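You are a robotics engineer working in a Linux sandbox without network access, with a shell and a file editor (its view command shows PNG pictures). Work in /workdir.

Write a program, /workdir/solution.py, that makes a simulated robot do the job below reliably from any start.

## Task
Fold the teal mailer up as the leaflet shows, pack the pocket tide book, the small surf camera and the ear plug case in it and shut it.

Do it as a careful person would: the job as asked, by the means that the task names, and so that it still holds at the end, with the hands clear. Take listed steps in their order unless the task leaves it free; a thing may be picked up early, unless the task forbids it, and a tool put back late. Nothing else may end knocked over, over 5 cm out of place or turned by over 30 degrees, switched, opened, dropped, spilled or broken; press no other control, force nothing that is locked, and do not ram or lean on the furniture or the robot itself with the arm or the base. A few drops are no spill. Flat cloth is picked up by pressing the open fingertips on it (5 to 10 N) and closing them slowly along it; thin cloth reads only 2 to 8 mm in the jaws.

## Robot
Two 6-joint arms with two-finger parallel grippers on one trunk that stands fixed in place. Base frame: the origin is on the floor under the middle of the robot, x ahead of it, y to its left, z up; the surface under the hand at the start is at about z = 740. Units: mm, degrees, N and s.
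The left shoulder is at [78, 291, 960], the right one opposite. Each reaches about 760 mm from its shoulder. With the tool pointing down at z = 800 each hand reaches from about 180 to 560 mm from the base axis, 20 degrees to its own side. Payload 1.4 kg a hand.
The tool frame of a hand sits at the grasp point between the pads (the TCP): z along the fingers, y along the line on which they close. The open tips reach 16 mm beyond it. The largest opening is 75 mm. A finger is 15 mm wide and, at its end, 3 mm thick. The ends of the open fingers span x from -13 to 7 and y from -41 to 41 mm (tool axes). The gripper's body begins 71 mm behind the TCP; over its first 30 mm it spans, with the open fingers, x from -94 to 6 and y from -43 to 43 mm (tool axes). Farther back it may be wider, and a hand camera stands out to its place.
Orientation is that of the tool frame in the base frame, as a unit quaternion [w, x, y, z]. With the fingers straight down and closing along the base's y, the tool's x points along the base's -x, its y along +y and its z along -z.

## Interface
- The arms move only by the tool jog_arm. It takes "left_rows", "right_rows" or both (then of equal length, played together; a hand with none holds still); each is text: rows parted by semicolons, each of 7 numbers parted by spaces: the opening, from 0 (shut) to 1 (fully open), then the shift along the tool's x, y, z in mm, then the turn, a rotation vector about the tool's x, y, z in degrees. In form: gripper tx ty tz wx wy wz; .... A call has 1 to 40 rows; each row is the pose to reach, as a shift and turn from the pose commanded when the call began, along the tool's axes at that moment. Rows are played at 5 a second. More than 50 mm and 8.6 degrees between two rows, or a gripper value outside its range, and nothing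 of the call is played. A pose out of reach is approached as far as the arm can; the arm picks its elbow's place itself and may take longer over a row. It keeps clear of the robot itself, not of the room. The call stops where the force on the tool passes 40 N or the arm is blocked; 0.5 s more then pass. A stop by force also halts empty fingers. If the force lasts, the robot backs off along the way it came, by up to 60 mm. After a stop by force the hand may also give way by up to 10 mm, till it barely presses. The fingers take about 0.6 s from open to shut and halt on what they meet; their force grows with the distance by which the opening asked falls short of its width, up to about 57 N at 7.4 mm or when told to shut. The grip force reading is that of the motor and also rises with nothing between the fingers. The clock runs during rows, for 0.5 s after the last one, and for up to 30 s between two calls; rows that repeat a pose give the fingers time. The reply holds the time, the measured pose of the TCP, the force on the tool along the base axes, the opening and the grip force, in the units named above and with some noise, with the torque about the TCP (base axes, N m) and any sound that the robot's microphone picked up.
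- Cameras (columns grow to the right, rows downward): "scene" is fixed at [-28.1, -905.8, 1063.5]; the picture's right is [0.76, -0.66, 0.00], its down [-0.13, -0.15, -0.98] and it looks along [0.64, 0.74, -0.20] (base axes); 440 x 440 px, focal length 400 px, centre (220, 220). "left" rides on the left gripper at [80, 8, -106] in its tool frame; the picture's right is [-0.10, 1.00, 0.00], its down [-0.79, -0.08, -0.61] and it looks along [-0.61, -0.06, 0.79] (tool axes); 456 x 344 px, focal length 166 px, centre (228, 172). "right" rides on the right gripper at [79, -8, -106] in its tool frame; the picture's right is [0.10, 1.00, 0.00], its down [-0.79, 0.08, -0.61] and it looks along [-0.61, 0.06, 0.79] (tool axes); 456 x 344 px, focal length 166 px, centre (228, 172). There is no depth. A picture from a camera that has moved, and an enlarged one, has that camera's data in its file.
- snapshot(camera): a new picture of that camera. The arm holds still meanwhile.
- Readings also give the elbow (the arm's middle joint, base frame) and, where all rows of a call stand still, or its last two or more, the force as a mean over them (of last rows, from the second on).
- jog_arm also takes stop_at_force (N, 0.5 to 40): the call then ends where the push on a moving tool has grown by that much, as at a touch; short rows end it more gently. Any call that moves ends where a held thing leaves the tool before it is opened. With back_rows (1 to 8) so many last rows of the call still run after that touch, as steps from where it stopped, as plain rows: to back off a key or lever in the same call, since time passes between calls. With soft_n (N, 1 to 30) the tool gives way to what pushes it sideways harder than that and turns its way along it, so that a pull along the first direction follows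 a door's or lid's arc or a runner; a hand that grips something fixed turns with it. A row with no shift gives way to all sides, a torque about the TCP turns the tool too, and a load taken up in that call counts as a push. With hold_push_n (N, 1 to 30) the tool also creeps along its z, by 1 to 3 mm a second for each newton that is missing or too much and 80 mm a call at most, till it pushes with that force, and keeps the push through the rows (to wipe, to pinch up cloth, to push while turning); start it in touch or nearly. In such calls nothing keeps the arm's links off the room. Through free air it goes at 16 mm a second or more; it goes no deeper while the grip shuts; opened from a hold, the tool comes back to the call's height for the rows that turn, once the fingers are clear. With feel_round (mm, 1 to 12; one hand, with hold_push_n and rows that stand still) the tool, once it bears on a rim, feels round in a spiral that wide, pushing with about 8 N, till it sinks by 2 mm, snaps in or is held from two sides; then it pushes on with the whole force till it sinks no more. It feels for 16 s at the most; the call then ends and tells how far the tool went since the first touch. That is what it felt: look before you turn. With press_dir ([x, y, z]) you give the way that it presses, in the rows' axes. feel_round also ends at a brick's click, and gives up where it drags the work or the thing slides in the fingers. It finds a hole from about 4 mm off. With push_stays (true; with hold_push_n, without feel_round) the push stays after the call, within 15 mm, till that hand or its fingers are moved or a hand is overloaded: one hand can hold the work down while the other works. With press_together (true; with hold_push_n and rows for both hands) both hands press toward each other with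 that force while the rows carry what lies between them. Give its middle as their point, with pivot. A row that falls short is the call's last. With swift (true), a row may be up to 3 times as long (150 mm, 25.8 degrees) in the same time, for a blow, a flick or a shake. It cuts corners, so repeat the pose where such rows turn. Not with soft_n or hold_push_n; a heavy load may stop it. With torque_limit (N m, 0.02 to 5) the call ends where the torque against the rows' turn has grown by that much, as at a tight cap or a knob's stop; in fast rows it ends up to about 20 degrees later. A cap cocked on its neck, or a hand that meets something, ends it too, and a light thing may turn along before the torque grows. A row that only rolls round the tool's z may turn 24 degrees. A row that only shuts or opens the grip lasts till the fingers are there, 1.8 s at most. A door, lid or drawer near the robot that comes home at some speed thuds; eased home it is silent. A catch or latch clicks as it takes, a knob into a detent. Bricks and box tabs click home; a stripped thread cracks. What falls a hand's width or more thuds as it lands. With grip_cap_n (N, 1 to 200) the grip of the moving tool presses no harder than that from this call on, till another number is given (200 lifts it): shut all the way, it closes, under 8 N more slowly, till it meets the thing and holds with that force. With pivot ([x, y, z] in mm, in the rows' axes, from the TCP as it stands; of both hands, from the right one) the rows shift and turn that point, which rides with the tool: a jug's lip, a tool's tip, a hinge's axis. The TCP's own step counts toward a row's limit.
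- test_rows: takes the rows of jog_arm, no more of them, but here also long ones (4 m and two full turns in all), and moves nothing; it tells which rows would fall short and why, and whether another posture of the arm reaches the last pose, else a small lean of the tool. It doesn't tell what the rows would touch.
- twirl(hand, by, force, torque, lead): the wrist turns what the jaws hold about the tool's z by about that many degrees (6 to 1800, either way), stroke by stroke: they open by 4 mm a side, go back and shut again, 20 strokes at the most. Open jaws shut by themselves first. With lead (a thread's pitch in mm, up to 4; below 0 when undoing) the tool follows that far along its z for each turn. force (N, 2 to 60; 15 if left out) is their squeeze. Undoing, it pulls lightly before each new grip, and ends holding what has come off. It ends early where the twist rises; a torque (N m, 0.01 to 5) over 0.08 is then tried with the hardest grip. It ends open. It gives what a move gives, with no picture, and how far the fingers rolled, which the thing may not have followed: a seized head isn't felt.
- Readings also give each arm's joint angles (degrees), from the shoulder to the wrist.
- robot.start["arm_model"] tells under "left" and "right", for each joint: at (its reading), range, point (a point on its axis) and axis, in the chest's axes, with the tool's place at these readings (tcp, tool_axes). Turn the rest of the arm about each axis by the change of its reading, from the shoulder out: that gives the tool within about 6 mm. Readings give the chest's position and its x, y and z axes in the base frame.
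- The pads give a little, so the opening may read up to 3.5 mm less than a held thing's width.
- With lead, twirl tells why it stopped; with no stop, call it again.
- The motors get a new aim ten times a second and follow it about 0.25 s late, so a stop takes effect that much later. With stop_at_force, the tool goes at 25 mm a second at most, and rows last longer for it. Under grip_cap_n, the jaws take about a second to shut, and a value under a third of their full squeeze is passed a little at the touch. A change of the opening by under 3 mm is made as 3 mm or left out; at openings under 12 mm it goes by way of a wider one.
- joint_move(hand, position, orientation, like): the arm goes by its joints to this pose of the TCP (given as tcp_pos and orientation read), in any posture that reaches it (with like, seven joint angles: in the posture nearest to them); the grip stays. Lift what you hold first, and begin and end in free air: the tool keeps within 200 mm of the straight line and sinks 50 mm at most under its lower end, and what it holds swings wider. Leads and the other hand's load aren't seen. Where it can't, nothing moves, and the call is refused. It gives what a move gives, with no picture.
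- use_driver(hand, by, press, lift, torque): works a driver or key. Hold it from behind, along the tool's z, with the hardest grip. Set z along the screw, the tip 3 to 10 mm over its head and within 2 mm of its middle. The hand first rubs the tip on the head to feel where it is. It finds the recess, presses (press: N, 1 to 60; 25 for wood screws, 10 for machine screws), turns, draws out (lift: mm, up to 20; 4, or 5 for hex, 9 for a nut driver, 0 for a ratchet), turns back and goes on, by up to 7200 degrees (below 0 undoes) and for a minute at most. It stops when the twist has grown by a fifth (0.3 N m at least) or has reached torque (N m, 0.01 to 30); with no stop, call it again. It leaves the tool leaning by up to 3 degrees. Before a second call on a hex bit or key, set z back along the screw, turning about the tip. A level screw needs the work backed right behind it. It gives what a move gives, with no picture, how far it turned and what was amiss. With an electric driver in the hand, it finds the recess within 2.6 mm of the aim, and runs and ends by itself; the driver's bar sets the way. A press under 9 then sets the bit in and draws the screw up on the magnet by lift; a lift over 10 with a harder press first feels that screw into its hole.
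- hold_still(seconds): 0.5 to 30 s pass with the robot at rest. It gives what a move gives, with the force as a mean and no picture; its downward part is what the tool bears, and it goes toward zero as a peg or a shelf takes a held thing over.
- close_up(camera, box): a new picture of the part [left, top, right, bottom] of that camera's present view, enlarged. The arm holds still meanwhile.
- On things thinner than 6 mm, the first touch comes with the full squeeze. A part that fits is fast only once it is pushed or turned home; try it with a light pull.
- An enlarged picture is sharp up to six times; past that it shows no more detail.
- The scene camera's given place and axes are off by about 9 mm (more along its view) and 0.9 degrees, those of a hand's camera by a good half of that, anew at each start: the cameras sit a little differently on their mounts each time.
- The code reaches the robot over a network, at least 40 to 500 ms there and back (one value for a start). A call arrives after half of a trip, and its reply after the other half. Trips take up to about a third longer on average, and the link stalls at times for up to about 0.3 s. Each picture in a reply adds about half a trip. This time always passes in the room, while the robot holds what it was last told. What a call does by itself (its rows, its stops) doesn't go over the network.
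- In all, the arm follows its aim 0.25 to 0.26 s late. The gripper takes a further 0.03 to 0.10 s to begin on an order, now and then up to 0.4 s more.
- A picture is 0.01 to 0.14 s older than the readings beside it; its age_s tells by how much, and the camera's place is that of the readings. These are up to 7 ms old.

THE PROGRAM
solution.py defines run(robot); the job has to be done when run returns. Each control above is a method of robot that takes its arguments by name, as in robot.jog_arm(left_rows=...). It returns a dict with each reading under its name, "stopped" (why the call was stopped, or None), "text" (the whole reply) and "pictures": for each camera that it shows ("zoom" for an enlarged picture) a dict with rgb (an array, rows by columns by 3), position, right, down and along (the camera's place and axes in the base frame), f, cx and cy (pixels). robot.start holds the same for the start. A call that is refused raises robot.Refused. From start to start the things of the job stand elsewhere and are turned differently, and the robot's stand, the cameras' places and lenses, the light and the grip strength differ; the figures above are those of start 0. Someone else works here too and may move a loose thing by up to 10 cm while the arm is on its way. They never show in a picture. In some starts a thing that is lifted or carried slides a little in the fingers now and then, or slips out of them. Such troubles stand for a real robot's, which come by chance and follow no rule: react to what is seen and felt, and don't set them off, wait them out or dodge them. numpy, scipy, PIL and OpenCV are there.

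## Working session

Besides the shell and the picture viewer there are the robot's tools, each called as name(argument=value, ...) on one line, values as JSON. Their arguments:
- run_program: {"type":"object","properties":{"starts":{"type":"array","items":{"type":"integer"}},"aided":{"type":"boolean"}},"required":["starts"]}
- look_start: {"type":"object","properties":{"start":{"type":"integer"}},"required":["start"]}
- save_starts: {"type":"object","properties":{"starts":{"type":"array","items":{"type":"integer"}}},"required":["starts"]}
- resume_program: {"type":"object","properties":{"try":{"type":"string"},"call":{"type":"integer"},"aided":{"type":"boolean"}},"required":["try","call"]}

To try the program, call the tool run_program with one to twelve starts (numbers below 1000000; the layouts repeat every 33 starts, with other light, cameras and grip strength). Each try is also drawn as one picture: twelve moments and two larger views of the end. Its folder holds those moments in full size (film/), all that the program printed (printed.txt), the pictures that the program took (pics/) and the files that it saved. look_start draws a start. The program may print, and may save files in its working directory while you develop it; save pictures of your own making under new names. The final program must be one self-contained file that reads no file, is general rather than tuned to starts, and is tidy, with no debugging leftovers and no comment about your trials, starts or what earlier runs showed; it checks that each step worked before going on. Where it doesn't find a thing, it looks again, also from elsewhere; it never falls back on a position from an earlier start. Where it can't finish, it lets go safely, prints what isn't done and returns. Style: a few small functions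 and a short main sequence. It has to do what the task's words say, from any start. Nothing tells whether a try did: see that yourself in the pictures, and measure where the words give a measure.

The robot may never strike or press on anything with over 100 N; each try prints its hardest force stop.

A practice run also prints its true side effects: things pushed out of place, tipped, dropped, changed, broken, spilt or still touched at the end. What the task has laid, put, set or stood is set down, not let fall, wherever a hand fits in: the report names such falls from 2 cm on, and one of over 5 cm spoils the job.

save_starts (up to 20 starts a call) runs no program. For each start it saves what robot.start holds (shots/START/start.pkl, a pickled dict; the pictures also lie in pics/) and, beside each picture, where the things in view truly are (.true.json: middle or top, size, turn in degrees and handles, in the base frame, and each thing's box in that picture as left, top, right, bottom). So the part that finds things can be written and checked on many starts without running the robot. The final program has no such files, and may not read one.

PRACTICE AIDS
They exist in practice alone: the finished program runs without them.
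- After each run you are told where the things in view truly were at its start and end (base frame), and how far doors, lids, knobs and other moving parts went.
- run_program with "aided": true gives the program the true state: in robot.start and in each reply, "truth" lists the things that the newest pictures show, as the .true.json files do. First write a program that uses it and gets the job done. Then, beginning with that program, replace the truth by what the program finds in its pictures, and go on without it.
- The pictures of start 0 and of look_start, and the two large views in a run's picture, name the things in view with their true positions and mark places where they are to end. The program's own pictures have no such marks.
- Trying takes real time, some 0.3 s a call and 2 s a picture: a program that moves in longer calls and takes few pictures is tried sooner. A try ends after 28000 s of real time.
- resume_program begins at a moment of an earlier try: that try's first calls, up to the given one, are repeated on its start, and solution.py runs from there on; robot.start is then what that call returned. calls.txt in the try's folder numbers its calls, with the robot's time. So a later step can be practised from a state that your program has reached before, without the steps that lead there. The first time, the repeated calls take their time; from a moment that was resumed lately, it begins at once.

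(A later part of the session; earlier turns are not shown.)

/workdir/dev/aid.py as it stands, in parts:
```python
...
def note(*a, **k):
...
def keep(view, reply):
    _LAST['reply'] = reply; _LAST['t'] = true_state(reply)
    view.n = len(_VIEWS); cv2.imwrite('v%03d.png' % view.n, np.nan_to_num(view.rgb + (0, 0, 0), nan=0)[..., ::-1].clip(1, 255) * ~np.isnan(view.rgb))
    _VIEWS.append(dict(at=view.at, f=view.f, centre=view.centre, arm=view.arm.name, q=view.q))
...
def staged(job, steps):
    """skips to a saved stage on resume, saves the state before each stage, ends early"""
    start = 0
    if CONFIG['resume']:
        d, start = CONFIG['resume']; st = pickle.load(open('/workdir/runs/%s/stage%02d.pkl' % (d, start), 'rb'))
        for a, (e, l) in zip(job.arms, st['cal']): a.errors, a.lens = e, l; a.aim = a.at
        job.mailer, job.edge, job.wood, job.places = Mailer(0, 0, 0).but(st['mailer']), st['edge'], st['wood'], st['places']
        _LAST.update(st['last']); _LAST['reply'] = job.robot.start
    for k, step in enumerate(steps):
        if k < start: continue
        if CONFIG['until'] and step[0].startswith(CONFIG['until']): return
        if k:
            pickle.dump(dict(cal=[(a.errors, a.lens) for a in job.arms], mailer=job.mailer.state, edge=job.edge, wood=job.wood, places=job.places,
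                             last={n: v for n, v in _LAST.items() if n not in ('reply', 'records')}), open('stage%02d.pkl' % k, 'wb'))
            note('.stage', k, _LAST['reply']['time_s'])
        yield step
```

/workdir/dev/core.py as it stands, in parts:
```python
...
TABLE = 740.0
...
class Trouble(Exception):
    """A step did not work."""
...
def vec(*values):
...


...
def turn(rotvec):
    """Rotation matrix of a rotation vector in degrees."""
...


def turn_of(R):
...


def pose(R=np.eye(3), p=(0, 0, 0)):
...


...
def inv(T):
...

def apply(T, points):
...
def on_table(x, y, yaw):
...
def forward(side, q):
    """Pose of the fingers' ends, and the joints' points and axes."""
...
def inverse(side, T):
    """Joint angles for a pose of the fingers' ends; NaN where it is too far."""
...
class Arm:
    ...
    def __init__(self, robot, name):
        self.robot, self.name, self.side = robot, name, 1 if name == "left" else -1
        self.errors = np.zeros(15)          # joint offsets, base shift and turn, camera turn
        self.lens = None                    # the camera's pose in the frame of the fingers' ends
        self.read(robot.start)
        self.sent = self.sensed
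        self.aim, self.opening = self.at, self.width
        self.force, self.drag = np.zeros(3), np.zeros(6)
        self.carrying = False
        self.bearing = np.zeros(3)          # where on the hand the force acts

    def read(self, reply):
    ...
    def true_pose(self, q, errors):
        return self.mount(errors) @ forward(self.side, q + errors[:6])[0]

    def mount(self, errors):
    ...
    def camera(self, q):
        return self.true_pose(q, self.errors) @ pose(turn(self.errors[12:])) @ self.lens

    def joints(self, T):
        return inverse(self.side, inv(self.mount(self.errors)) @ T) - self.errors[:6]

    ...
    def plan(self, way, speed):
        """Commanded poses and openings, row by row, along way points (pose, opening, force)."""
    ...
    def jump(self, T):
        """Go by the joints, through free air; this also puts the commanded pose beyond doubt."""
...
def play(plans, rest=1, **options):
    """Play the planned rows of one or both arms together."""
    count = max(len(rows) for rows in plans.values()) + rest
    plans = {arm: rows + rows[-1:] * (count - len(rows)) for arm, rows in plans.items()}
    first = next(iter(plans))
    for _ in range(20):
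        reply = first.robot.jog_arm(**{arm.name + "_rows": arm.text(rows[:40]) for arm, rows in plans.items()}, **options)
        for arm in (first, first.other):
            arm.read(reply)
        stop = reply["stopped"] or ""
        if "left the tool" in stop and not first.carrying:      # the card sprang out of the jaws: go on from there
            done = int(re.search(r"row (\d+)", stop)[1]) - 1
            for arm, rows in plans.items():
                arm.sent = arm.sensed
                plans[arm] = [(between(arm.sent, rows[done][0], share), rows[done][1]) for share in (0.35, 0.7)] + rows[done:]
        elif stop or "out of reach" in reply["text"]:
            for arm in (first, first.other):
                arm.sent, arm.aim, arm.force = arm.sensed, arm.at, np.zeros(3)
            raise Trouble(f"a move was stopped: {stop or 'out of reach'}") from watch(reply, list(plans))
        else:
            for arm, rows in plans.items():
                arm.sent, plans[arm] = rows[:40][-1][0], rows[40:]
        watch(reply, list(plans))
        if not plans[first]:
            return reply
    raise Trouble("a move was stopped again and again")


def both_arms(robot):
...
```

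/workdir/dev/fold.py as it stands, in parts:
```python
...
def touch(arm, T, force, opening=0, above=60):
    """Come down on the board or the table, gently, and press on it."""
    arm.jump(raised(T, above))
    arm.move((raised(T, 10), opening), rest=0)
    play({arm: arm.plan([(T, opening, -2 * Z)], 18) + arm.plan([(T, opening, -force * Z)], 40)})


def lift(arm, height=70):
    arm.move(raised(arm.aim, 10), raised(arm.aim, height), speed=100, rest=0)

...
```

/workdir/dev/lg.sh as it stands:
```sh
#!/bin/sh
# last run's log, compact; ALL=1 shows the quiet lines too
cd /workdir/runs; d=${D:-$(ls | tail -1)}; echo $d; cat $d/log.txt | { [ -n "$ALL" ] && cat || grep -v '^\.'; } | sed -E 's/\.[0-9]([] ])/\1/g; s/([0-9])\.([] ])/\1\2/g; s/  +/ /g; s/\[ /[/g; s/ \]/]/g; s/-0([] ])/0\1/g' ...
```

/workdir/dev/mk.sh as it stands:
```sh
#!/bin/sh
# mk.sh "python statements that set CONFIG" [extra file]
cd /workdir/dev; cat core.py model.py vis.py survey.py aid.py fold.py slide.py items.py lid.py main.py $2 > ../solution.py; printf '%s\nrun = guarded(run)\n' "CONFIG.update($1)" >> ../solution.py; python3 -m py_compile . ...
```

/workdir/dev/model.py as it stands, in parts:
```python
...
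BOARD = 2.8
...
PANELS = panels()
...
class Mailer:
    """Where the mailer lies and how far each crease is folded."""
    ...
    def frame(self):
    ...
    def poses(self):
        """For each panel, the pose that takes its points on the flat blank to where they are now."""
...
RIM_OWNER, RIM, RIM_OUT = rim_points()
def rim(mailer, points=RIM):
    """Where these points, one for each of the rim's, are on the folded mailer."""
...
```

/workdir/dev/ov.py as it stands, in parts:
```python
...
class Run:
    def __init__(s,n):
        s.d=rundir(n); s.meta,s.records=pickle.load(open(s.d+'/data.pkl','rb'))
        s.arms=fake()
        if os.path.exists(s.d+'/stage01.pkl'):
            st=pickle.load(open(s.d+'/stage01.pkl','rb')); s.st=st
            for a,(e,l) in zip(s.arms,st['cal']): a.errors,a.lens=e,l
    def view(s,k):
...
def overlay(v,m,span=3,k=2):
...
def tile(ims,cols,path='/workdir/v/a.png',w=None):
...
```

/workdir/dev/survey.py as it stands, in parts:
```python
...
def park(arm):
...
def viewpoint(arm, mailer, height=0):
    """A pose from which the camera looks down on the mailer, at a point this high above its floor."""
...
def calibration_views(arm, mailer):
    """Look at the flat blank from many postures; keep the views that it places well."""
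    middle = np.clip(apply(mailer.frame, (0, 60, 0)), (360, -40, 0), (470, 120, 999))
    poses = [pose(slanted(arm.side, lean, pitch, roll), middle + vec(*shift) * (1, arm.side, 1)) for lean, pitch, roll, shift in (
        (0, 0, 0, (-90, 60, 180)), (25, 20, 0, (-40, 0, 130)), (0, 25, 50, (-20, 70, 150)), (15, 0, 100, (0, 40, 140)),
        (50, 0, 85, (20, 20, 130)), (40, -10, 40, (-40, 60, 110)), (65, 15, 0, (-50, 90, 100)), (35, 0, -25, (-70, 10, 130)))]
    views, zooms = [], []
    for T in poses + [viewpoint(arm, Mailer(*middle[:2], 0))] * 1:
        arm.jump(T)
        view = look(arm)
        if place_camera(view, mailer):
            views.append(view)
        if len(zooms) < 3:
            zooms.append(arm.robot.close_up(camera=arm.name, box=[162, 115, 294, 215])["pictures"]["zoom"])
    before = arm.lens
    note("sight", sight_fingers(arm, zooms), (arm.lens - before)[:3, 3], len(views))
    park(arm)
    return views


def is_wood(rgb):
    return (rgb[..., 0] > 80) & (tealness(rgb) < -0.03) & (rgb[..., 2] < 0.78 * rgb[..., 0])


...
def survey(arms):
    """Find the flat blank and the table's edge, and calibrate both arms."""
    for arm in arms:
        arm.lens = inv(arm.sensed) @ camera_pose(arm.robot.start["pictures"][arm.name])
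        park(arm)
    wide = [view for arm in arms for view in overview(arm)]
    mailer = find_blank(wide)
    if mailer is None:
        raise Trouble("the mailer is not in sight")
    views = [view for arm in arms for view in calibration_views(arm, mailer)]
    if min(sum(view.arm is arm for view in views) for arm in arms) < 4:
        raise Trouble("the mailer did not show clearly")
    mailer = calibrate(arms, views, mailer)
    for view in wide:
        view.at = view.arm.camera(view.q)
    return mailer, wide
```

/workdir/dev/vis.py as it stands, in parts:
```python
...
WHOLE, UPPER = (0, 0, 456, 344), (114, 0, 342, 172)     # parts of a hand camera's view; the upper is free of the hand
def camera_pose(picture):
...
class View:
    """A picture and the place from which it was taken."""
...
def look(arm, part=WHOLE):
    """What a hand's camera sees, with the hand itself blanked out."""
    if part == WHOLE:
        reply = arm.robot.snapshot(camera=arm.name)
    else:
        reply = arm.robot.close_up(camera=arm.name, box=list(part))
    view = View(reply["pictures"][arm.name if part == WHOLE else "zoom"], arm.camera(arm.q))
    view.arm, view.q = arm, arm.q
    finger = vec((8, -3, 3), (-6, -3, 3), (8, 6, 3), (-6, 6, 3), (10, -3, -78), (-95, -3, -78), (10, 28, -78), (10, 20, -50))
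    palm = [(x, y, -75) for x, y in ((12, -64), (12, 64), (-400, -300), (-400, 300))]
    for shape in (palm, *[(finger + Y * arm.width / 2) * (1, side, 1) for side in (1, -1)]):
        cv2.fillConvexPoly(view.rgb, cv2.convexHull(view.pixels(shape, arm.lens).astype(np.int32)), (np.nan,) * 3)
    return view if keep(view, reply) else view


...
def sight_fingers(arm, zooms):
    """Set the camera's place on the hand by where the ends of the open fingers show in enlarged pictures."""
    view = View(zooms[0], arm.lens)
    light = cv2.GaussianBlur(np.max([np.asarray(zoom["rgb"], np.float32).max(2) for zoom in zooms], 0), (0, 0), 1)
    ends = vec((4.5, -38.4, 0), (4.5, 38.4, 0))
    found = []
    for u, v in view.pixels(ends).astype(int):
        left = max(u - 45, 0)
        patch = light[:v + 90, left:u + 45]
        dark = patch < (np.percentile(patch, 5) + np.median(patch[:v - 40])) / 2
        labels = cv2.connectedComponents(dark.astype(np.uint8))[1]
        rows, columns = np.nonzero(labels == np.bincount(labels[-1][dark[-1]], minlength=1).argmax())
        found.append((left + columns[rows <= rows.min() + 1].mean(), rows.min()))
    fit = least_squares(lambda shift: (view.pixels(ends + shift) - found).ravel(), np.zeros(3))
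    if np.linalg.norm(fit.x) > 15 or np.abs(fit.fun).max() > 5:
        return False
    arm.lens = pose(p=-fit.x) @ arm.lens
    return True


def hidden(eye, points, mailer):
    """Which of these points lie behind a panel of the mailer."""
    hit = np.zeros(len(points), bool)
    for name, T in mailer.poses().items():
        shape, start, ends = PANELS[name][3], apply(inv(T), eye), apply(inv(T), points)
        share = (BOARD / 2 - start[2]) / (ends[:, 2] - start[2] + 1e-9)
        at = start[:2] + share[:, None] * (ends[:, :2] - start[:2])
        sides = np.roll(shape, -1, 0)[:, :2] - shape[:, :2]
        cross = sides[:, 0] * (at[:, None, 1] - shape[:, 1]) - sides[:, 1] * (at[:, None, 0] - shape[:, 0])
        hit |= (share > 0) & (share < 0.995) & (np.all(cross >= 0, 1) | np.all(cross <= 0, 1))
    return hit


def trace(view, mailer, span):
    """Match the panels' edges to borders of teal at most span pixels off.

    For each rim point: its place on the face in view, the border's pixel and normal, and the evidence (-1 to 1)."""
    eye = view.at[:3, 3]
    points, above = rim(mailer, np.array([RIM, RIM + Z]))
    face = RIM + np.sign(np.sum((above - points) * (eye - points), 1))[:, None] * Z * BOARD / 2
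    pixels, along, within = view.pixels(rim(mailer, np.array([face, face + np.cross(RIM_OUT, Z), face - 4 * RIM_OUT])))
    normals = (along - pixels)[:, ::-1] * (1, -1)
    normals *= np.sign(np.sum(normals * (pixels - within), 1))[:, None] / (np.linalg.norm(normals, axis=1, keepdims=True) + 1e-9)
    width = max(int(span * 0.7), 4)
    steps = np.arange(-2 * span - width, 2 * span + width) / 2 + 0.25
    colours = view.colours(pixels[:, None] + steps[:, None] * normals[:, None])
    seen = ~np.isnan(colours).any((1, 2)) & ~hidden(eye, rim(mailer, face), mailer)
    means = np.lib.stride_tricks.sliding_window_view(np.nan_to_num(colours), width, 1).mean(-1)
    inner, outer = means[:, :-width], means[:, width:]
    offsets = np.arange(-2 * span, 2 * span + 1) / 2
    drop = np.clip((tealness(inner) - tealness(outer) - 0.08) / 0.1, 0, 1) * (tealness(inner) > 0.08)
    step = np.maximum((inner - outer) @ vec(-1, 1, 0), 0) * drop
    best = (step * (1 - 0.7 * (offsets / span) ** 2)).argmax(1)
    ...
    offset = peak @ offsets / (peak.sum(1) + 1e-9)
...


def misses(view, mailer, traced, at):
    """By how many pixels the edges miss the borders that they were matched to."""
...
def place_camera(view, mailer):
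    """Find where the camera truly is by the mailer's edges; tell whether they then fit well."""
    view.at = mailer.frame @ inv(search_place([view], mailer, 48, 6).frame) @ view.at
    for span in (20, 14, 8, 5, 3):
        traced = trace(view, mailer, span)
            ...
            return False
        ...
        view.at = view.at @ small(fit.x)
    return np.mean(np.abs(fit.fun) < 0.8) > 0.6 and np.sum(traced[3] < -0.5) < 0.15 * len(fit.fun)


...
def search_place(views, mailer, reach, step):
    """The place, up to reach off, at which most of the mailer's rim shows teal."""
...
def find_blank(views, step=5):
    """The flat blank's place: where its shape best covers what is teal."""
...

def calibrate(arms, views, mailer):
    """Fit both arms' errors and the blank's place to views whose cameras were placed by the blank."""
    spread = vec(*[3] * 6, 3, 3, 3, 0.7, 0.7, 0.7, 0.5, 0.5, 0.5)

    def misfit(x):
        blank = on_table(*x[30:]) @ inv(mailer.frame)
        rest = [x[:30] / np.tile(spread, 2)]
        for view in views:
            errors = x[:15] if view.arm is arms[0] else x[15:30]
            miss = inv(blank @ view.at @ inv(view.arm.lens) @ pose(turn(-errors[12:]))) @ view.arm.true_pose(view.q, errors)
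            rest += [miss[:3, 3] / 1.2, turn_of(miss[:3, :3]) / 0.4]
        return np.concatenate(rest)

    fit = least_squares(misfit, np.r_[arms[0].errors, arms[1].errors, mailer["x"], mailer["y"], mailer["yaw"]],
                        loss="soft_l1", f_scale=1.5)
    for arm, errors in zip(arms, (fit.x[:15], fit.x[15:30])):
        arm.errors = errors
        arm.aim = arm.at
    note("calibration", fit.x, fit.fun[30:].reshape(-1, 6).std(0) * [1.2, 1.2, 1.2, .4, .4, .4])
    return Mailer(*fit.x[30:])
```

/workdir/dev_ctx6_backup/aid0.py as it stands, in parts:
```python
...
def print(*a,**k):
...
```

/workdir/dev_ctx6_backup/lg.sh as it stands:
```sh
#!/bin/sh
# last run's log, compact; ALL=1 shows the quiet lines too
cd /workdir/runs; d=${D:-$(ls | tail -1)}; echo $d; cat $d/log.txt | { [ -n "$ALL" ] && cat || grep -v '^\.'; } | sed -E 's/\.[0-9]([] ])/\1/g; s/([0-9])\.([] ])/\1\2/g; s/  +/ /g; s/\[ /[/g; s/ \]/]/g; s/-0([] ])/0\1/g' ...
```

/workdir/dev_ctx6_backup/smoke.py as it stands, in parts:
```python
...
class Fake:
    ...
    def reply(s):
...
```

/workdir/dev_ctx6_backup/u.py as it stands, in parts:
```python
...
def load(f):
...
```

View /workdir/v/a.png

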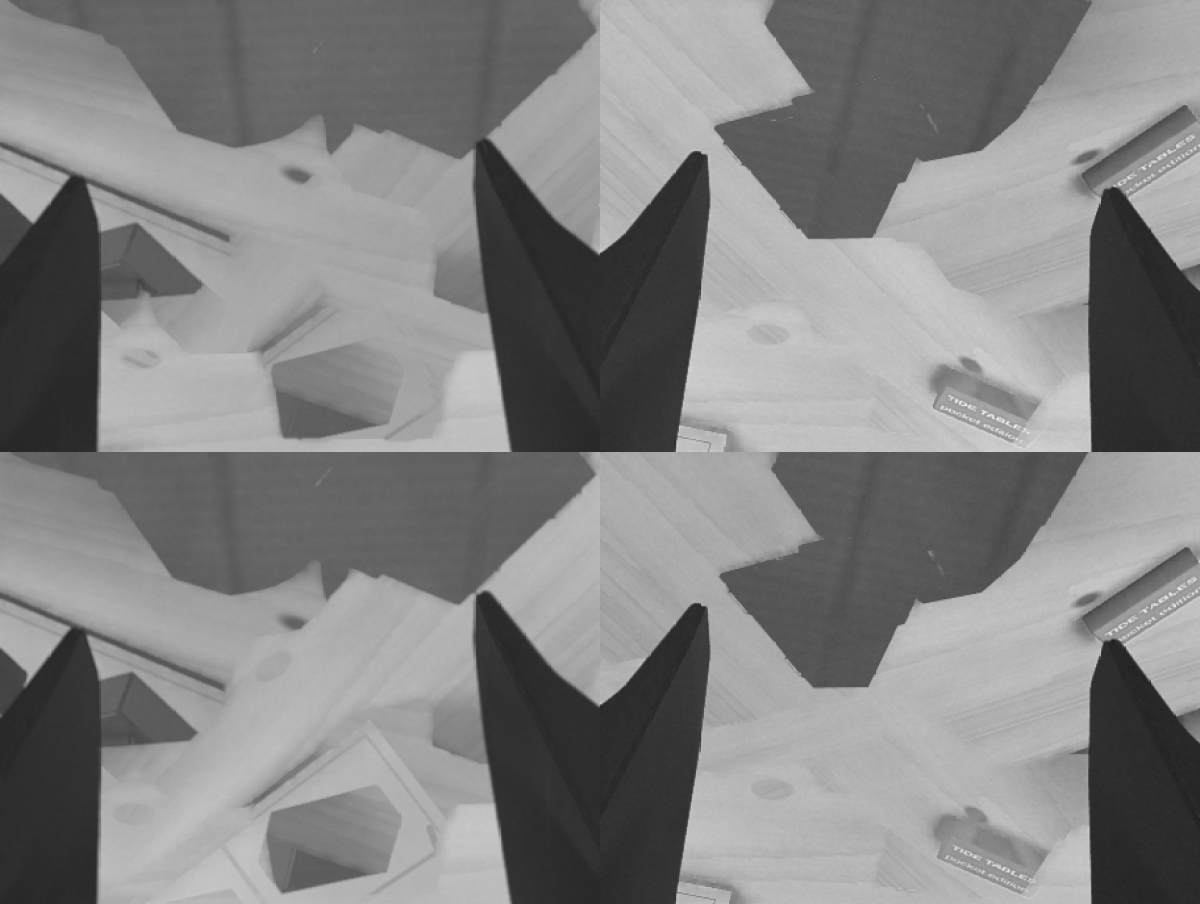

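```bash
cd /workdir/dev; python3 - <<'E'
s=open('vis.py').read()
a=s.index('def hidden('); b=s.index('def trace(')
s=s[:a]+'''def depth(eye, points, mailer):
    """How far behind each point the line of sight through it first meets the mailer."""
    first = np.full(len(points), np.inf)
    for name, T in mailer.poses().items():
        shape, start, ends = PANELS[name][3], apply(inv(T), eye), apply(inv(T), points)
        share = (BOARD / 2 * (1 + np.sign(start[2])) - start[2]) / (ends[:, 2] - start[2] + 1e-9)
        at = start[:2] + share[:, None] * (ends[:, :2] - start[:2])
        sides = np.roll(shape, -1, 0)[:, :2] - shape[:, :2]
        cross = sides[:, 0] * (at[:, None, 1] - shape[:, 1]) - sides[:, 1] * (at[:, None, 0] - shape[:, 0])
        first = np.where((share > 0) & (np.all(cross >= 0, 1) | np.all(cross <= 0, 1)), np.minimum(first, share), first)
    return (first - 1) * np.linalg.norm(points - eye, axis=1)


'''+s[b:]
s=s.replace('''    seen = ~np.isnan(colours).any((1, 2)) & ~hidden(eye, rim(mailer, face), mailer)
''','''    before, beyond = depth(eye, np.concatenate(rim(mailer, np.array([face - RIM_OUT, face + 5 * RIM_OUT]))), mailer).reshape(2, -1)
    seen = ~np.isnan(colours).any((1, 2)) & (before > -3) & (beyond > 8)
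''')
s=s.replace('''    view.at = mailer.frame @ inv(search_place([view], mailer, 48, 6).frame) @ view.at
    for span in (20, 14, 8, 5, 3):''','''    for span in (24, 14, 8, 5, 3):''')
open('vis.py','w').write(s)
E
cat > t14.py <<'E'
from ov import *
import time
r=Run(sys.argv[1]); wide=[r.view(k) for k in range(4)]; m=find_blank(wide); print(m['x'],m['y'],m['yaw'])
off.note=print
for a in r.arms: a.errors=np.zeros(15)
vs=[r.view(k) for k in range(4,22)]
for rnd in range(2):
  ims=[];good=[]
  for v in vs:
    v.at=v.arm.camera(v.q); g=v.at; ok=place_camera(v,m); t=trace(v,m,3); d=inv(g)@v.at
    print(v.n,ok,(t[3]>.2).sum(),(t[3]<-.5).sum(),np.mean(np.abs(misses(v,m,t,v.at))<.8).round(2),d[:3,3],turn_of(d[:3,:3]))
    ims.append(overlay(v,m,3,1)); good+=[v]*int(ok)
  m=calibrate(r.arms,good,m)
tile(ims,4,w=400)
E
time python3 t14.py 67 2>&1 | grep -v Warn
```

```text
425 70 176
4 True 180 2 0.69 [-18.7  -7.7 -18.1] [-1.8  0.2  0.6]
5 True 131 3 0.88 [-14.  -10.1 -16.4] [-2.1 -0.3  1. ]
6 True 157 1 0.75 [-19.7   7.2 -12.4] [-0.8  2.   0.6]
7 True 145 0 0.83 [-6.2 12.9 -1.1] [0.4 0.7 1.4]
8 True 138 0 0.87 [-13.    2.4  -0.2] [0.3 1.  2.1]
9 True 119 1 0.87 [-14.1  -7.7  -3. ] [-1.4  0.7  1.9]
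10 True 125 0 0.91 [ -5.7 -17.6 -15. ] [-1.8 -1.3  1.8]
11 True 148 0 0.75 [ -6.4 -15.2 -12. ] [-2.  -0.8  0.7]
12 True 178 1 0.78 [-21.5  -3.4 -15. ] [-2.2  1.4  0.7]
13 True 202 4 0.88 [-12.6 -14.8 -11.3] [-3.2  4.9 -1.4]
14 True 119 1 0.93 [-11.9  -5.  -18.3] [-2.6  5.5 -1.8]
15 True 168 3 0.9 [  1.4  -8.8 -12.5] [-4.4  1.5 -2. ]
16 True 163 5 0.88 [ 9.1 -0.1 -2.7] [-2.3  0.  -6.1]
17 True 153 2 0.96 [ 1.5  4.  -7.5] [-1.9  3.  -6.2]
18 True 145 5 0.94 [ -5.8  -9.6 -10. ] [-2.6  4.  -5.4]
19 True 110 0 0.94 [ -9.9  -0.8 -24.3] [-1.   6.2 -4.1]
20 True 130 0 0.86 [-22.2  -5.6 -16.4] [-1.5  6.2 -2.8]
21 True 158 3 0.92 [ -2.  -11.8 -13.5] [-4.4  3.1 -2.2]
calibration [ -0.5   0.9  -1.9  -0.1   0.4  -0.8   0.    2.9   4.4   0.3  -0.4   0.   -0.1  -0.1   0.3  -0.3  -0.3   0.3  -4.2  -1.   -3.4  -0.   -2.9   2.3  -0.1  -0.1  -0.   -0.1   0.1  -0.1 451.8  78.8 175.3] [2.6 3.2 1.4 0.2 0.3 0.3]
4 True 180 2 0.7 [-7.8  4.4 -2.5] [-0.  -0.   0.6]
5 True 131 3 0.88 [-1.4 -3.4 -2.5] [ 0.  -0.3  0.4]
6 True 157 1 0.75 [-3.  -2.1 -0.5] [-0.1  0.6 -0.2]
7 True 145 0 0.83 [ 9.3 -2.7 -3.3] [ 0.  -0.6  0. ]
8 True 138 0 0.87 [ 2.5 -7.2 -4.7] [ 0.2  0.1 -0.4]
9 True 119 1 0.87 [ 3.7 -1.  -1.4] [-0.1  0.  -0.1]
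10 True 127 0 0.89 [ 0.4 -1.4 -1.5] [ 0.8 -0.3 -0.2]
11 True 148 0 0.75 [-3.9  1.9 -0.5] [0.2 0.2 0.2]
12 True 178 1 0.78 [-2.2 -0.9 -2.3] [-0.8  0.4 -0.1]
13 True 202 4 0.88 [ 1.8  1.4 -2.2] [-0.1  0.2 -0.1]
14 True 119 1 0.93 [ 0.4 -1.1 -0.5] [ 0.   0.2 -0.5]
15 True 168 3 0.9 [ 0.  -0.6  0.2] [-0.2 -0.1  0.2]
16 True 163 5 0.88 [ 0.6 -1.1  0.1] [-0.  -0.2 -0.3]
17 True 152 2 0.96 [-2.4 -1.4 -1.2] [0.4 0.2 0.2]
18 True 144 5 0.94 [-2.4  1.1  0.4] [0.4 0.2 0.1]
19 True 110 0 0.94 [ 1.3 -1.3 -1.7] [-0.  -0.1  0.2]
20 True 130 0 0.86 [ 0.6  1.2 -0.9] [-0.1 -0.2 -0.1]
21 True 158 3 0.92 [ 0.2 -0.6 -1.3] [-0.3 -0.1  0.2]
calibration [ -0.5   0.6  -1.8  -0.    0.4  -0.7   0.    2.9   3.4   0.3  -0.5   0.   -0.1  -0.1   0.3  -0.2  -0.3   0.3  -4.2  -1.   -3.5  -0.   -2.9   2.3  -0.1  -0.1  -0.   -0.1   0.1  -0.1 450.9  79.8 175.4] [2.4 3.2 1.4 0.2 0.3 0.3]
real	0m17.217s
user	0m12.709s
sys	0m0.478s
```

```bash
cd /workdir/dev; cat > t14b.py <<'E'
from ov import *
r=Run(67); wide=[r.view(k) for k in range(4)]; m=find_blank(wide)
off.note=print
cal=pickle.load(open('/workdir/runs/014_start18/state.pkl','rb'))[0]
for a,(e,l) in zip(r.arms,cal): a.errors=np.zeros(15); a.lens=l
vs=[r.view(k) for k in range(4,22)]
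for v in vs: v.at=v.arm.camera(v.q); place_camera(v,m)
m2=calibrate(r.arms,vs,m)
for v in vs:
    d=inv(v.arm.camera(v.q))@m2.frame@inv(m.frame)@v.at; print(v.n,v.q,d[:3,3],turn_of(d[:3,:3]))
E
python3 t14b.py; grep -n "joint_move\|snapshot\|close_up" ../runs/067_start18/calls.txt | sed -n 12,24p | cut -c1-200
```

```text
calibration [ -0.8   0.7  -1.3  -0.5   0.5  -0.9   0.1   1.7   2.1   0.2  -0.5   0.   -0.1  -0.1   0.1   0.1  -0.3   0.3  -4.2  -1.   -3.4  -0.1  -1.7   2.4  -0.1  -0.1   0.   -0.1   0.1  -0.1 448.6  83.5 175.8] [1.7 2.  1.3 0.2 0.3 0.3]
4 [36.  26.1 81.8 71.7 89.3 35.6] [-4.9  3.4 -2.2] [ 0.  -0.   0.5]
5 [ 35.1  19.  110.5  20.3  83.   41.1] [-0.1 -1.7 -1.6] [ 0.  -0.3  0.4]
6 [ 40.9  21.2  97.9  40.6 105.3 -11.4] [-2.1 -1.3 -0.2] [-0.1  0.6 -0.3]
7 [ 35.2  33.9  77.8  59.   78.4 -63.8] [ 6.4 -0.9 -1.2] [ 0.  -0.6 -0. ]
8 [ 22.6  31.6  95.7  29.4  45.4 -52.7] [ 0.4 -4.1 -2.1] [ 0.2  0.2 -0.4]
9 [ 20.3  35.1  91.4  48.7  48.6 -22.5] [ 2.  -0.8 -0.3] [-0.1  0.  -0.1]
10 [  5.6  27.6 137.5 -24.3  32.7  37.6] [ 0.7 -2.7 -3.3] [ 0.3 -0.5 -0.1]
11 [ 25.6  24.8 109.6  30.   58.6  55.1] [-1.9  2.1  0.1] [0.1 0.2 0.2]
12 [38.9 34.9 48.5 82.  90.4  4.4] [-1.8 -1.5 -2.9] [-0.8  0.4 -0.2]
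13 [38.3 28.6 78.  72.8 89.4 38. ] [ 1.9  1.5 -2.3] [-0.   0.2 -0.1]
14 [ 37.7  21.1 107.2  20.8  84.3  43.2] [ 0.5 -1.2 -0.6] [ 0.1  0.2 -0.5]
15 [ 43.2  24.3  93.4  42.8 106.3  -9.3] [ 0.  -0.6  0.2] [-0.2 -0.1  0.2]
16 [ 37.2  36.7  73.5  60.4  78.4 -61.7] [ 0.5 -1.1  0. ] [-0.  -0.2 -0.3]
17 [ 25.   33.   94.1  27.5  46.3 -49.6] [-2.4 -1.5 -1.2] [0.4 0.2 0.2]
18 [ 22.9  36.   90.   47.1  49.  -19.3] [-2.4  1.   0.4] [0.4 0.2 0.1]
19 [  9.4  28.1 137.3 -28.7  35.2  42.1] [ 1.5 -1.6 -1.8] [-0.  -0.1  0.1]
20 [ 28.2  26.  107.7  28.9  59.1  57.7] [ 0.6  1.1 -0.9] [-0.1 -0.2 -0.1]
21 [41.2 36.  47.2 80.5 91.5  6.7] [ 0.1 -0.7 -1.3] [-0.3 -0.   0.2]
12:12 10.6 s joint_move
13:13 12.2 s joint_move
14:14 12.3 s snapshot
15:15 12.9 s close_up
16:16 14.2 s joint_move
17:17 14.4 s snapshot
18:18 14.9 s close_up
19:19 16.1 s joint_move
20:20 16.2 s snapshot
21:21 16.8 s close_up
22:22 18.0 s joint_move
23:23 18.2 s snapshot
24:24 19.7 s joint_move
```

```bash
cd /workdir/dev; cat > t14c.py <<'E'
from ov import *
from u import load,start
r=Run(67); st=start(18)
class S: start=st
A=both_arms(S); 
for a in A: a.lens=inv(a.sensed)@camera_pose(st['pictures'][a.name])
fs=[f for f in sorted(glob.glob(r.d+'/pics/*.png')) if 'zoom' not in f and '000_' not in f][:22]
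for k,f in enumerate(fs):
    p=load(f); v=r.view(k); a=A[v.arm.name=='right']; d=inv(a.camera(v.q))@camera_pose(p); print(k,f[-14:],d[:3,3],turn_of(d[:3,:3]),p.get('age_s'))
print(load(fs[3]).keys())
E
python3 t14c.py
```

```text
0 s/004_left.png [ 0.6  -0.22  0.11] [-0.08  0.04  0.02] 0.017
1 s/007_left.png [ 0.32 -0.1   0.18] [-0.03 -0.05  0.15] 0.018
2 /010_right.png [0.16 0.34 0.55] [-0.07 -0.04  0.03] 0.036
3 /012_right.png [-0.06 -0.05 -0.56] [-0.09 -0.09 -0.09] 0.041
4 s/016_left.png [-0.52 -0.23 -0.4 ] [ 0.08 -0.01  0.08] 0.021
5 s/019_left.png [-0.13 -0.11  0.32] [ 0.   -0.01  0.01] 0.033
6 s/023_left.png [ 0.23 -0.56  0.31] [0.12 0.08 0.17] 0.019
7 s/026_left.png [ 0.65 -1.08 -0.76] [0.12 0.16 0.15] 0.027
8 s/028_left.png [-0.07 -0.91 -0.11] [0.16 0.03 0.03] 0.028
9 s/031_left.png [ 0.28 -0.   -0.47] [ 0.05  0.14 -0.  ] 0.028
10 s/033_left.png [-0.31  0.19  0.42] [ 0.15 -0.13  0.07] 0.017
11 s/035_left.png [-0.38  0.42  0.27] [ 0.05 -0.14  0.03] 0.033
12 s/038_left.png [ 0.69 -0.22  0.03] [0.01 0.05 0.08] 0.015
13 /041_right.png [ 1.29 -0.02  0.48] [ 0.07 -0.06 -0.02] 0.032
14 /045_right.png [-0.58 -0.34 -0.15] [-0.03 -0.06  0.  ] 0.048
15 /048_right.png [0.96 0.09 0.19] [ 0.01 -0.22 -0.04] 0.04
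16 /051_right.png [0.32 0.55 0.81] [ 0.16 -0.19 -0.1 ] 0.04
17 /054_right.png [0.02 0.08 0.24] [ 0.18 -0.04 -0.16] 0.046
18 /056_right.png [0.11 0.09 0.22] [ 0.05 -0.2   0.03] 0.043
19 /058_right.png [-0.72 -0.47 -1.83] [ 0.07 -0.03  0.23] 0.015
20 /061_right.png [-0.68  0.15  0.34] [ 0.04  0.04 -0.03] 0.038
21 /063_right.png [0.09 0.12 0.09] [ 0.   -0.06 -0.07] 0.043
dict_keys(['position', 'right', 'down', 'along', 'f', 'cx', 'cy', 'age_s', 'rgb'])
```

```bash
cd /workdir/dev; cat > t14b.py <<'E'
from ov import *
from u import load,start
r=Run(67); wide=[r.view(k) for k in range(4)]; m=find_blank(wide)
st=start(18)
class S: start=st
A=both_arms(S)
for a,b in zip(A,r.arms): b.lens=inv(a.sensed)@camera_pose(st['pictures'][a.name]); b.errors=np.zeros(15)
fs=[f for f in sorted(glob.glob(r.d+'/pics/*.png')) if 'zoom' not in f and '000_' not in f][:22]
vs=[r.view(k) for k in range(4,22)]
for v in vs:
    v.q=inverse(v.arm.side,camera_pose(load(fs[v.n]))@inv(v.arm.lens)); v.at=v.arm.camera(v.q); place_camera(v,m)
for ls in (0.01,5):
  spread = vec(*[3] * 6, 3, 3, 3, 0.7, 0.7, 0.7, 0.5, 0.5, 0.5,ls,ls,ls)
  def misfit(x):
    blank = on_table(*x[36:]) @ inv(m.frame); rest = [x[:36] / np.tile(spread, 2)]
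    for view in vs:
        e = x[:18] if view.arm is r.arms[0] else x[18:36]
        miss = inv(blank @ view.at @ inv(pose(turn(e[12:15]),e[15:])@view.arm.lens)) @ view.arm.true_pose(view.q, e)
        rest += [miss[:3, 3] / 1.2, turn_of(miss[:3, :3]) / 0.4]
    return np.concatenate(rest)
  f=least_squares(misfit,np.r_[np.zeros(36),m['x'],m['y'],m['yaw']],loss='soft_l1',f_scale=1.5)
  print(f.x[:18],f.x[18:36],f.x[36:]); R=f.fun[36:].reshape(-1,6)*[1.2,1.2,1.2,.4,.4,.4]; print(R.std(0))
print(R)
E
python3 t14b.py
```

```text
[-0.31  0.48 -1.24 -0.65  0.74 -2.68  0.04  1.53  2.3   0.19 -0.08  0.02 -0.   -0.23 -1.68  0.    0.   -0.  ] [ 0.12 -0.88  0.66 -4.   -0.88 -3.43 -0.04 -1.53 -0.46 -0.11 -0.    0.01 -0.12 -0.1   0.1  -0.   -0.    0.  ] [444.97  80.22 175.41]
[1.54 1.53 1.21 0.25 0.21 0.31]
[-0.77  0.08  0.07 -1.12  0.63 -0.82  0.14 -0.12 -1.4   0.09 -0.47  0.04 -0.04 -0.3   0.    0.3   3.5  -5.66] [ 0.72 -0.63  0.35 -4.01 -0.93 -3.22 -0.14  0.12  0.96 -0.16  0.    0.04 -0.12 -0.08 -0.07 -0.58 -0.63  1.37] [442.53  87.44 176.03]
[1.09 0.75 0.99 0.22 0.21 0.32]
[[ 0.76  1.03  1.92  0.19 -0.06 -0.27]
 [ 0.25 -0.44 -0.03  0.02 -0.08 -0.5 ]
 [-0.48 -0.87 -0.77  0.19 -0.    0.74]
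 [ 1.03 -0.78 -0.54 -0.56 -0.07 -0.28]
 [-0.53  0.43 -0.72  0.11 -0.11  0.29]
 [ 0.16  0.02 -1.36 -0.04  0.24 -0.01]
 [-1.01  0.38  0.57 -0.35 -0.09 -0.3 ]
 [ 2.26 -0.26  0.25  0.23 -0.08  0.06]
 [-3.28  0.3   1.55  0.07  0.65  0.48]
 [-0.27  0.01  2.04  0.14  0.01  0.08]
 [-0.32 -0.29 -0.39 -0.2  -0.07  0.46]
 [ 0.36  0.49 -0.4   0.16 -0.01 -0.22]
 [ 0.4  -1.47 -1.12 -0.31  0.1   0.04]
 [-0.54  0.75 -0.18  0.1  -0.31 -0.12]
 [ 0.64  0.65 -0.84  0.21 -0.24  0.18]
 [-0.58 -1.67 -0.   -0.08  0.23  0.1 ]
 [ 0.79  0.85  1.25 -0.06  0.19 -0.11]
 [-0.38  0.13  0.21  0.09  0.14 -0.31]]
```

```bash
cd /workdir/dev; python3 - <<'E'
import re
def sub(f,a,b,n=1):
    s=open(f).read(); assert a in s,(f,a); open(f,'w').write(s.replace(a,b) if n==0 else s.replace(a,b,n))
sub('core.py','self.errors = np.zeros(15)          # joint offsets, base shift and turn, camera turn','self.errors = np.zeros(18)          # joint offsets, base shift and turn, camera turn, hand shift')
sub('core.py','return self.mount(errors) @ forward(self.side, q + errors[:6])[0]','return self.mount(errors) @ forward(self.side, q + errors[:6])[0] @ pose(p=errors[15:])')
sub('core.py','pose(turn(self.errors[12:])) @ self.lens','pose(turn(self.errors[12:15])) @ self.lens')
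sub('core.py','inverse(self.side, inv(self.mount(self.errors)) @ T) -','inverse(self.side, inv(self.mount(self.errors)) @ T @ pose(p=-self.errors[15:])) -')
s=open('vis.py').read(); a=s.index('def calibrate(')
s=s[:a]+'''def calibrate(arms, views, mailer):
    """Fit both arms' errors and the blank's place to views whose cameras were placed by the blank."""
    spread = vec(*[3] * 6, 3, 3, 3, 0.7, 0.7, 0.7, 0.5, 0.5, 0.5, 3, 3, 4)

    def misfit(x):
        blank, both = on_table(*x[:3]) @ inv(mailer.frame), x[3:].reshape(2, -1)
        rest = list(both / spread)
        for view in views:
            errors = both[arms.index(view.arm)]
            miss = inv(blank @ view.at @ inv(pose(turn(errors[12:15])) @ view.arm.lens)) @ view.arm.true_pose(view.q, errors)
            rest += [miss[:3, 3] / 1.2, turn_of(miss[:3, :3]) / 0.4]
        return np.concatenate(rest)

    fit = least_squares(misfit, np.r_[mailer["x"], mailer["y"], mailer["yaw"], arms[0].errors, arms[1].errors], loss="soft_l1", f_scale=1.5)
    for arm, errors in zip(arms, fit.x[3:].reshape(2, -1)):
        arm.errors = errors
        arm.aim = arm.at
    note("calibration", len(views), fit.x[3:21], fit.x[21:], fit.fun[36:].reshape(-1, 6).std(0) * [1.2, 1.2, 1.2, .4, .4, .4])
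    return Mailer(*fit.x[:3])
'''
s=s.replace('''    view = View(reply["pictures"][arm.name if''','''    arm.read(reply)
    view = View(reply["pictures"][arm.name if''')
s=s.replace("dark = patch < (np.percentile(patch, 5) + np.median(patch[:v - 40])) / 2","dark = patch < 0.6 * np.percentile(patch, 5) + 0.4 * np.median(patch[:v - 40])")
s=s.replace("return np.mean(np.abs(fit.fun) < 0.8) > 0.6 and","return np.mean(np.abs(fit.fun) < 1) > 0.55 and")
open('vis.py','w').write(s)
s=open('survey.py').read()
a=s.index('    views, zooms = [], []'); b=s.index('def is_wood')
s=s[:a]+'''    views, zooms = [], []
    for T in poses + [viewpoint(arm, Mailer(*middle[:2], 0))]:
        arm.jump(T)
        zooms.append(arm.robot.close_up(camera=arm.name, box=[162, 115, 294, 215])["pictures"]["zoom"])
        views.append(look(arm))
    before = arm.lens
    note("sight", sight_fingers(arm, zooms), (arm.lens - before)[:3, 3])
    park(arm)
    return views


'''+s[b:]
s=s.replace('"""Look at the flat blank from many postures; keep the views that it places well."""','"""Look at the flat blank from many postures."""')
a=s.index('    if min(sum(view.arm')
s=s[:a]+'''    for _ in range(2):
        placed = [view for view in views if place_camera(view, mailer)]
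        mailer = calibrate(arms, placed, mailer)
        for view in views + wide:
            view.at = view.arm.camera(view.q)
    if min(sum(view.arm is arm for view in placed) for arm in arms) < 6:
        raise Trouble("the mailer did not show clearly")
    return mailer, wide
'''
open('survey.py','w').write(s)
sub('fold.py','''arm.plan([(T, opening, -force * Z)], 40)})


def lift''','''arm.plan([(T, opening, -force * Z)], 40)})
    note('  touch', arm.name, force, '%.1f' % (apply(arm.at, [(x, y * (opening / 2 + 2), 0) for x in (-5, 4.5) for y in (1, -1)])[:, 2].min() - TABLE))


def lift''')
sub('aid.py',"cv2.imwrite('v%03d.png' % view.n, np.nan_to_num(view.rgb + (0, 0, 0), nan=0)[..., ::-1].clip(1, 255) * ~np.isnan(view.rgb))","cv2.imwrite('v%03d.png' % view.n, (np.nan_to_num(view.rgb)[..., ::-1].clip(1, 255) * ~np.isnan(view.rgb)).astype(np.uint8))")
E
./mk.sh "truth=True"
```

```text
(no output)
```

run_program(starts=[18], aided=true)

```text
start 18: the program ran to its end; ended at 4 s after 4 calls; force stops 0; side effects: none; picture: runs/068_start18/film.png
truly, at the start (base frame, mm): teal mailer middle [433.0, 79.0, 741.0], turned 175.0 degrees; pocket tide book middle [633.0, 312.0, 748.0], turned 135.0 degrees; teal mailer inside top [432.0, 75.0, 743.0], turned 175.0 degrees; small surf camera middle [420.0, -291.0, 752.0], turned 172.0 degrees; ear plug case middle [297.0, 305.0, 749.0], turned -176.0 degrees; teal mailer right back ear middle [315.0, 4.0, 741.0], turned to 0.0 degrees (shut 90.0, open 0.0); teal mailer right lid wing middle [316.0, -82.0, 741.0], turned to 0.0 degrees (shut 90.0, open 0.0); teal mailer right wall top middle [276.0, 92.0, 741.0], turned to -0.0 degrees (shut 90.0, open 0.0); teal mailer right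 inner wall middle [242.0, 95.0, 741.0], turned to -0.0 degrees (shut 90.0, open 0.0); teal mailer right outer wall middle [311.0, 89.0, 741.0], turned to -0.0 degrees (shut 90.0, open 0.0); teal mailer right front ear middle [329.0, 172.0, 741.0], turned to -0.0 degrees (shut 90.0, open 0.0); teal mailer back wall middle [426.0, -7.0, 741.0], turned to -0.0 degrees (shut 90.0, open 0.0); teal mailer lid middle [418.0, -90.0, 741.0], turned to -0.0 degrees (shut 90.0, open 0.0); teal mailer front wall middle [440.0, 164.0, 741.0], turned to 0.0 degrees (shut 90.0, open 0.0); teal mailer tuck flap middle [412.0, -170.0, 741.0], turned to -0.0 degrees (shut 90.0, open 0.0); teal mailer left lid wing middle [521.0, -99.0, 741.0], turned to 0.0 degrees (shut 90.0, open 0.0)
truly, at the end (base frame, mm): teal mailer middle [433.0, 79.0, 741.0], turned 175.0 degrees; pocket tide book middle [633.0, 312.0, 748.0], turned 135.0 degrees; teal mailer inside top [432.0, 75.0, 743.0], turned 175.0 degrees; small surf camera middle [420.0, -291.0, 752.0], turned 172.0 degrees; ear plug case middle [297.0, 305.0, 749.0], turned -176.0 degrees; teal mailer right front ear middle [329.0, 172.0, 741.0], turned to -0.0 degrees (shut 90.0, open 0.0); teal mailer front wall middle [440.0, 164.0, 741.0], turned to 0.0 degrees (shut 90.0, open 0.0); teal mailer right wall top middle [276.0, 92.0, 741.0], turned to -0.0 degrees (shut 90.0, open 0.0); teal mailer right inner wall middle [242.0, 95.0, 741.0], turned to -0.0 degrees (shut 90.0, open 0.0); teal mailer right outer wall middle [311.0, 89.0, 741.0], turned to -0.0 degrees (shut 90.0, open 0.0); teal mailer left front ear middle [551.0, 153.0, 741.0], turned to -0.0 degrees (shut 90.0, open 0.0); teal mailer tuck flap middle [412.0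, -170.0, 741.0], turned to -0.0 degrees (shut 90.0, open 0.0); teal mailer right back ear middle [315.0, 4.0, 741.0], turned to 0.0 degrees (shut 90.0, open 0.0); teal mailer back wall middle [426.0, -7.0, 741.0], turned to -0.0 degrees (shut 90.0, open 0.0); teal mailer right lid wing middle [316.0, -82.0, 741.0], turned to 0.0 degrees (shut 90.0, open 0.0); teal mailer left outer wall middle [555.0, 68.0, 741.0], turned to -0.0 degrees (shut 90.0, open 0.0)
truly, parts that move: teal mailer right back ear turns from 90 (shut) to 0 (open) degrees: 0 at the start, 0 to 0 on the way, 0 at the end; teal mailer right lid wing turns from 90 (shut) to 0 (open) degrees: 0 at the start, 0 to 0 on the way, 0 at the end; teal mailer right wall top turns from 90 (shut) to 0 (open) degrees: -0 at the start, -0 to -0 on the way, -0 at the end; teal mailer right inner wall turns from 90 (shut) to 0 (open) degrees: -0 at the start, -0 to -0 on the way, -0 at the end; teal mailer right outer wall turns from 90 (shut) to 0 (open) degrees: -0 at the start, -0 to -0 on the way, -0 at the end; teal mailer right front ear turns from 90 (shut) to 0 (open) degrees: -0 at the start, -0 to -0 on the way, -0 at the end; teal mailer back wall turns from 90 (shut) to 0 (open) degrees: -0 at the start, -0 to -0 on the way, -0 at the end; teal mailer lid turns from 90 (shut) to 0 (open) degrees: -0 at the start, -0 to -0 on the way, -0 at the end
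ERR KeyError('left_orientation')
```

```bash
cd /workdir/dev; W=260 ./lg.sh 150 | grep -v located
```

```text
068_start18
ve
 if step(self, *details):
 ~~~~^^^^^^^^^^^^^^^^
 File "solution.py", line 1321, in look_round
 job.mailer, views = survey(job.arms)
 ~~~~~~^^^^^^^^^^
 File "solution.py", line 616, in survey
 wide = [view for arm in arms for view in overview(arm)]
 ~~~~~~~~^^^^^
 File "solution.py", line 572, in overview
 views.append(look(arm))
 ~~~~^^^^^
 File "solution.py", line 381, in look
 arm.read(reply)
 ~~~~~~~~^^^^^^^
 File "solution.py", line 124, in read
 w, x, y, z = reply[self.name + "_orientation"]
 ~~~~~^^^^^^^^^^^^^^^^^^^^^^^^^^^^
KeyError: 'left_orientation'
```

```bash
cd /workdir/dev; cat > ed.py <<'E'
def sub(f,a,b,n=1):
    s=open(f).read(); assert a in s,(f,a); open(f,'w').write(s.replace(a,b) if n==0 else s.replace(a,b,n))
def fn(f,name,new):
    """replace a top-level function (or a method when name starts with spaces)"""
    import re
    s=open(f).read(); ind=len(name)-len(name.lstrip()); a=s.index('\n'+' '*ind+'def '+name.strip()+'(')+1
    m=re.search(r'\n\n+(?= {0,%d}\S)'%ind,s[a:]); b=a+m.start() if m else len(s.rstrip('\n'))
    open(f,'w').write(s[:a]+new.strip('\n')+s[b:] if new.strip() else s[:a]+s[b:].lstrip('\n'))
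E
python3 - <<'E'
from ed import *
sub('core.py',"self.lens = None                    # the camera's pose in the frame of the fingers' ends","self.stated = self.lens = None      # the camera's pose in the frame of the fingers' ends, as told and as found")
sub('survey.py','arm.lens = inv(arm.sensed)','arm.stated = arm.lens = inv(arm.sensed)')
sub('vis.py','''    arm.read(reply)
    view = View(reply["pictures"][arm.name if part == WHOLE else "zoom"], arm.camera(arm.q))
    view.arm, view.q = arm, arm.q
''','''    picture = reply["pictures"][arm.name if part == WHOLE else "zoom"]
    q = inverse(arm.side, camera_pose(picture) @ inv(arm.stated))
    view = View(picture, arm.camera(q))
    view.arm, view.q = arm, q
''')
sub('aid.py',"for a, (e, l) in zip(job.arms, st['cal']): a.errors, a.lens = e, l; a.aim = a.at","for a, c in zip(job.arms, st['cal']): a.errors, a.lens, a.stated = c; a.aim = a.at")
sub('aid.py',"cal=[(a.errors, a.lens) for a in job.arms]","cal=[(a.errors, a.lens, a.stated) for a in job.arms]")
sub('ov.py',"for a,(e,l) in zip(s.arms,st['cal']): a.errors,a.lens=e,l","for a,c in zip(s.arms,st['cal']): a.errors,a.lens=np.r_[c[0],0,0,0][:18],c[1]")
E
./mk.sh "truth=True"
```

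```text
(no output)
```

run_program(starts=[18], aided=true)

```text
start 18: the program ran to its end; ended at 811 s after 425 calls; force stops 1, the hardest at 40 N; side effects: none; picture: runs/069_start18/film.png
truly, at the start (base frame, mm): teal mailer middle [433.0, 79.0, 741.0], turned 175.0 degrees; pocket tide book middle [633.0, 312.0, 748.0], turned 135.0 degrees; teal mailer inside top [432.0, 75.0, 743.0], turned 175.0 degrees; small surf camera middle [420.0, -291.0, 752.0], turned 172.0 degrees; ear plug case middle [297.0, 305.0, 749.0], turned -176.0 degrees; teal mailer right back ear middle [315.0, 4.0, 741.0], turned to 0.0 degrees (shut 90.0, open 0.0); teal mailer right lid wing middle [316.0, -82.0, 741.0], turned to 0.0 degrees (shut 90.0, open 0.0); teal mailer right wall top middle [276.0, 92.0, 741.0], turned to -0.0 degrees (shut 90.0, open 0.0); teal mailer right inner wall middle [242.0, 95.0, 741.0], turned to -0.0 degrees (shut 90.0, open 0.0); teal mailer right outer wall middle [311.0, 89.0, 741.0], turned to -0.0 degrees (shut 90.0, open 0.0); teal mailer right front ear middle [329.0, 172.0, 741.0], turned to -0.0 degrees (shut 90.0, open 0.0); teal mailer back wall middle [426.0, -7.0, 741.0], turned to -0.0 degrees (shut 90.0, open 0.0); teal mailer lid middle [418.0, -90.0, 741.0], turned to -0.0 degrees (shut 90.0, open 0.0); teal mailer front wall middle [440.0, 164.0, 741.0], turned to 0.0 degrees (shut 90.0, open 0.0); teal mailer tuck flap middle [412.0, -170.0, 741.0], turned to -0.0 degrees (shut 90.0, open 0.0); teal mailer left lid wing middle [521.0, -99.0, 741.0], turned to 0.0 degrees (shut 90.0, open 0.0)
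truly, at the end (base frame, mm): teal mailer middle [428.0, 86.0, 741.0], turned -92.0 degrees; pocket tide book middle [432.0, 551.0, 748.0], turned -180.0 degrees; teal mailer inside top [432.0, 86.0, 743.0], turned -92.0 degrees; small surf camera middle [324.0, -342.0, 752.0], turned -91.0 degrees; ear plug case middle [342.0, 551.0, 749.0], turned -179.0 degrees; teal mailer left inner wall middle [434.0, 278.0, 742.0], turned to -0.2 degrees (shut 90.0, open 0.0); teal mailer left lid wing middle [492.0, 187.0, 857.0], turned to 0.7 degrees (shut 90.0, open 0.0); teal mailer left front ear middle [398.0, 172.0, 773.0], turned to 95.2 degrees (shut 90.0, open 0.0); teal mailer left wall top middle [433.0, 244.0, 742.0], turned to -0.1 degrees (shut 90.0, open 0.0); teal mailer left outer wall middle [432.0, 209.0, 742.0], turned to 0.1 degrees (shut 90.0, open 0.0); teal mailer left back ear middle [463.0, 175.0, 773.0], turned to 83.6 degrees (shut 90.0, open 0.0); teal mailer tuck flap middle [496.0, 84.0, 937.0], turned to 0.2 degrees (shut 90.0, open 0.0); teal mailer front wall middle [372.0, 88.0, 773.0], turned to 85.5 degrees (shut 90.0, open 0.0); teal mailer lid middle [490.0, 85.0, 857.0], turned to -0.8 degrees (shut 90.0, open 0.0); teal mailer right inner wall middle [424.0, -82.0, 803.0], turned to -22.3 degrees (shut 90.0, open 0.0); teal mailer back wall middle [484.0, 85.0, 773.0], turned to 86.7 degrees (shut 90.0, open 0.0)
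truly, parts that move: teal mailer right back ear turns from 90 (shut) to 0 (open) degrees: 0 at the start, -46.7 to 145.2 on the way, 85.9 at the end; teal mailer right lid wing turns from 90 (shut) to 0 (open) degrees: 0 at the start, -0.7 to 0.9 on the way, 0.2 at the end; teal mailer right wall top turns from 90 (shut) to 0 (open) degrees: -0 at the start, -38.7 to 9.1 on the way, -0.4 at the end; teal mailer right inner wall turns from 90 (shut) to 0 (open) degrees: -0 at the start, -79.1 to 8 on the way, -22.3 at the end; teal mailer right outer wall turns from 90 (shut) to 0 (open) degrees: -0 at the start, -0 to 90.4 on the way, 45.5 at the end; teal mailer right front ear turns from 90 (shut) to 0 (open) degrees: -0 at the start, -25.7 to 160.1 on the way, 94.9 at the end; teal mailer back wall turns from 90 (shut) to 0 (open) degrees: -0 at the start, -0 to 151.6 on the way, 86.7 at the end; teal mailer lid turns from 90 (shut) to 0 (open) degrees: -0 at the start, -9.9 to 12.1 on the way, -0.8 at the end
Not done: folding the right outer wall, and the steps after it.
```

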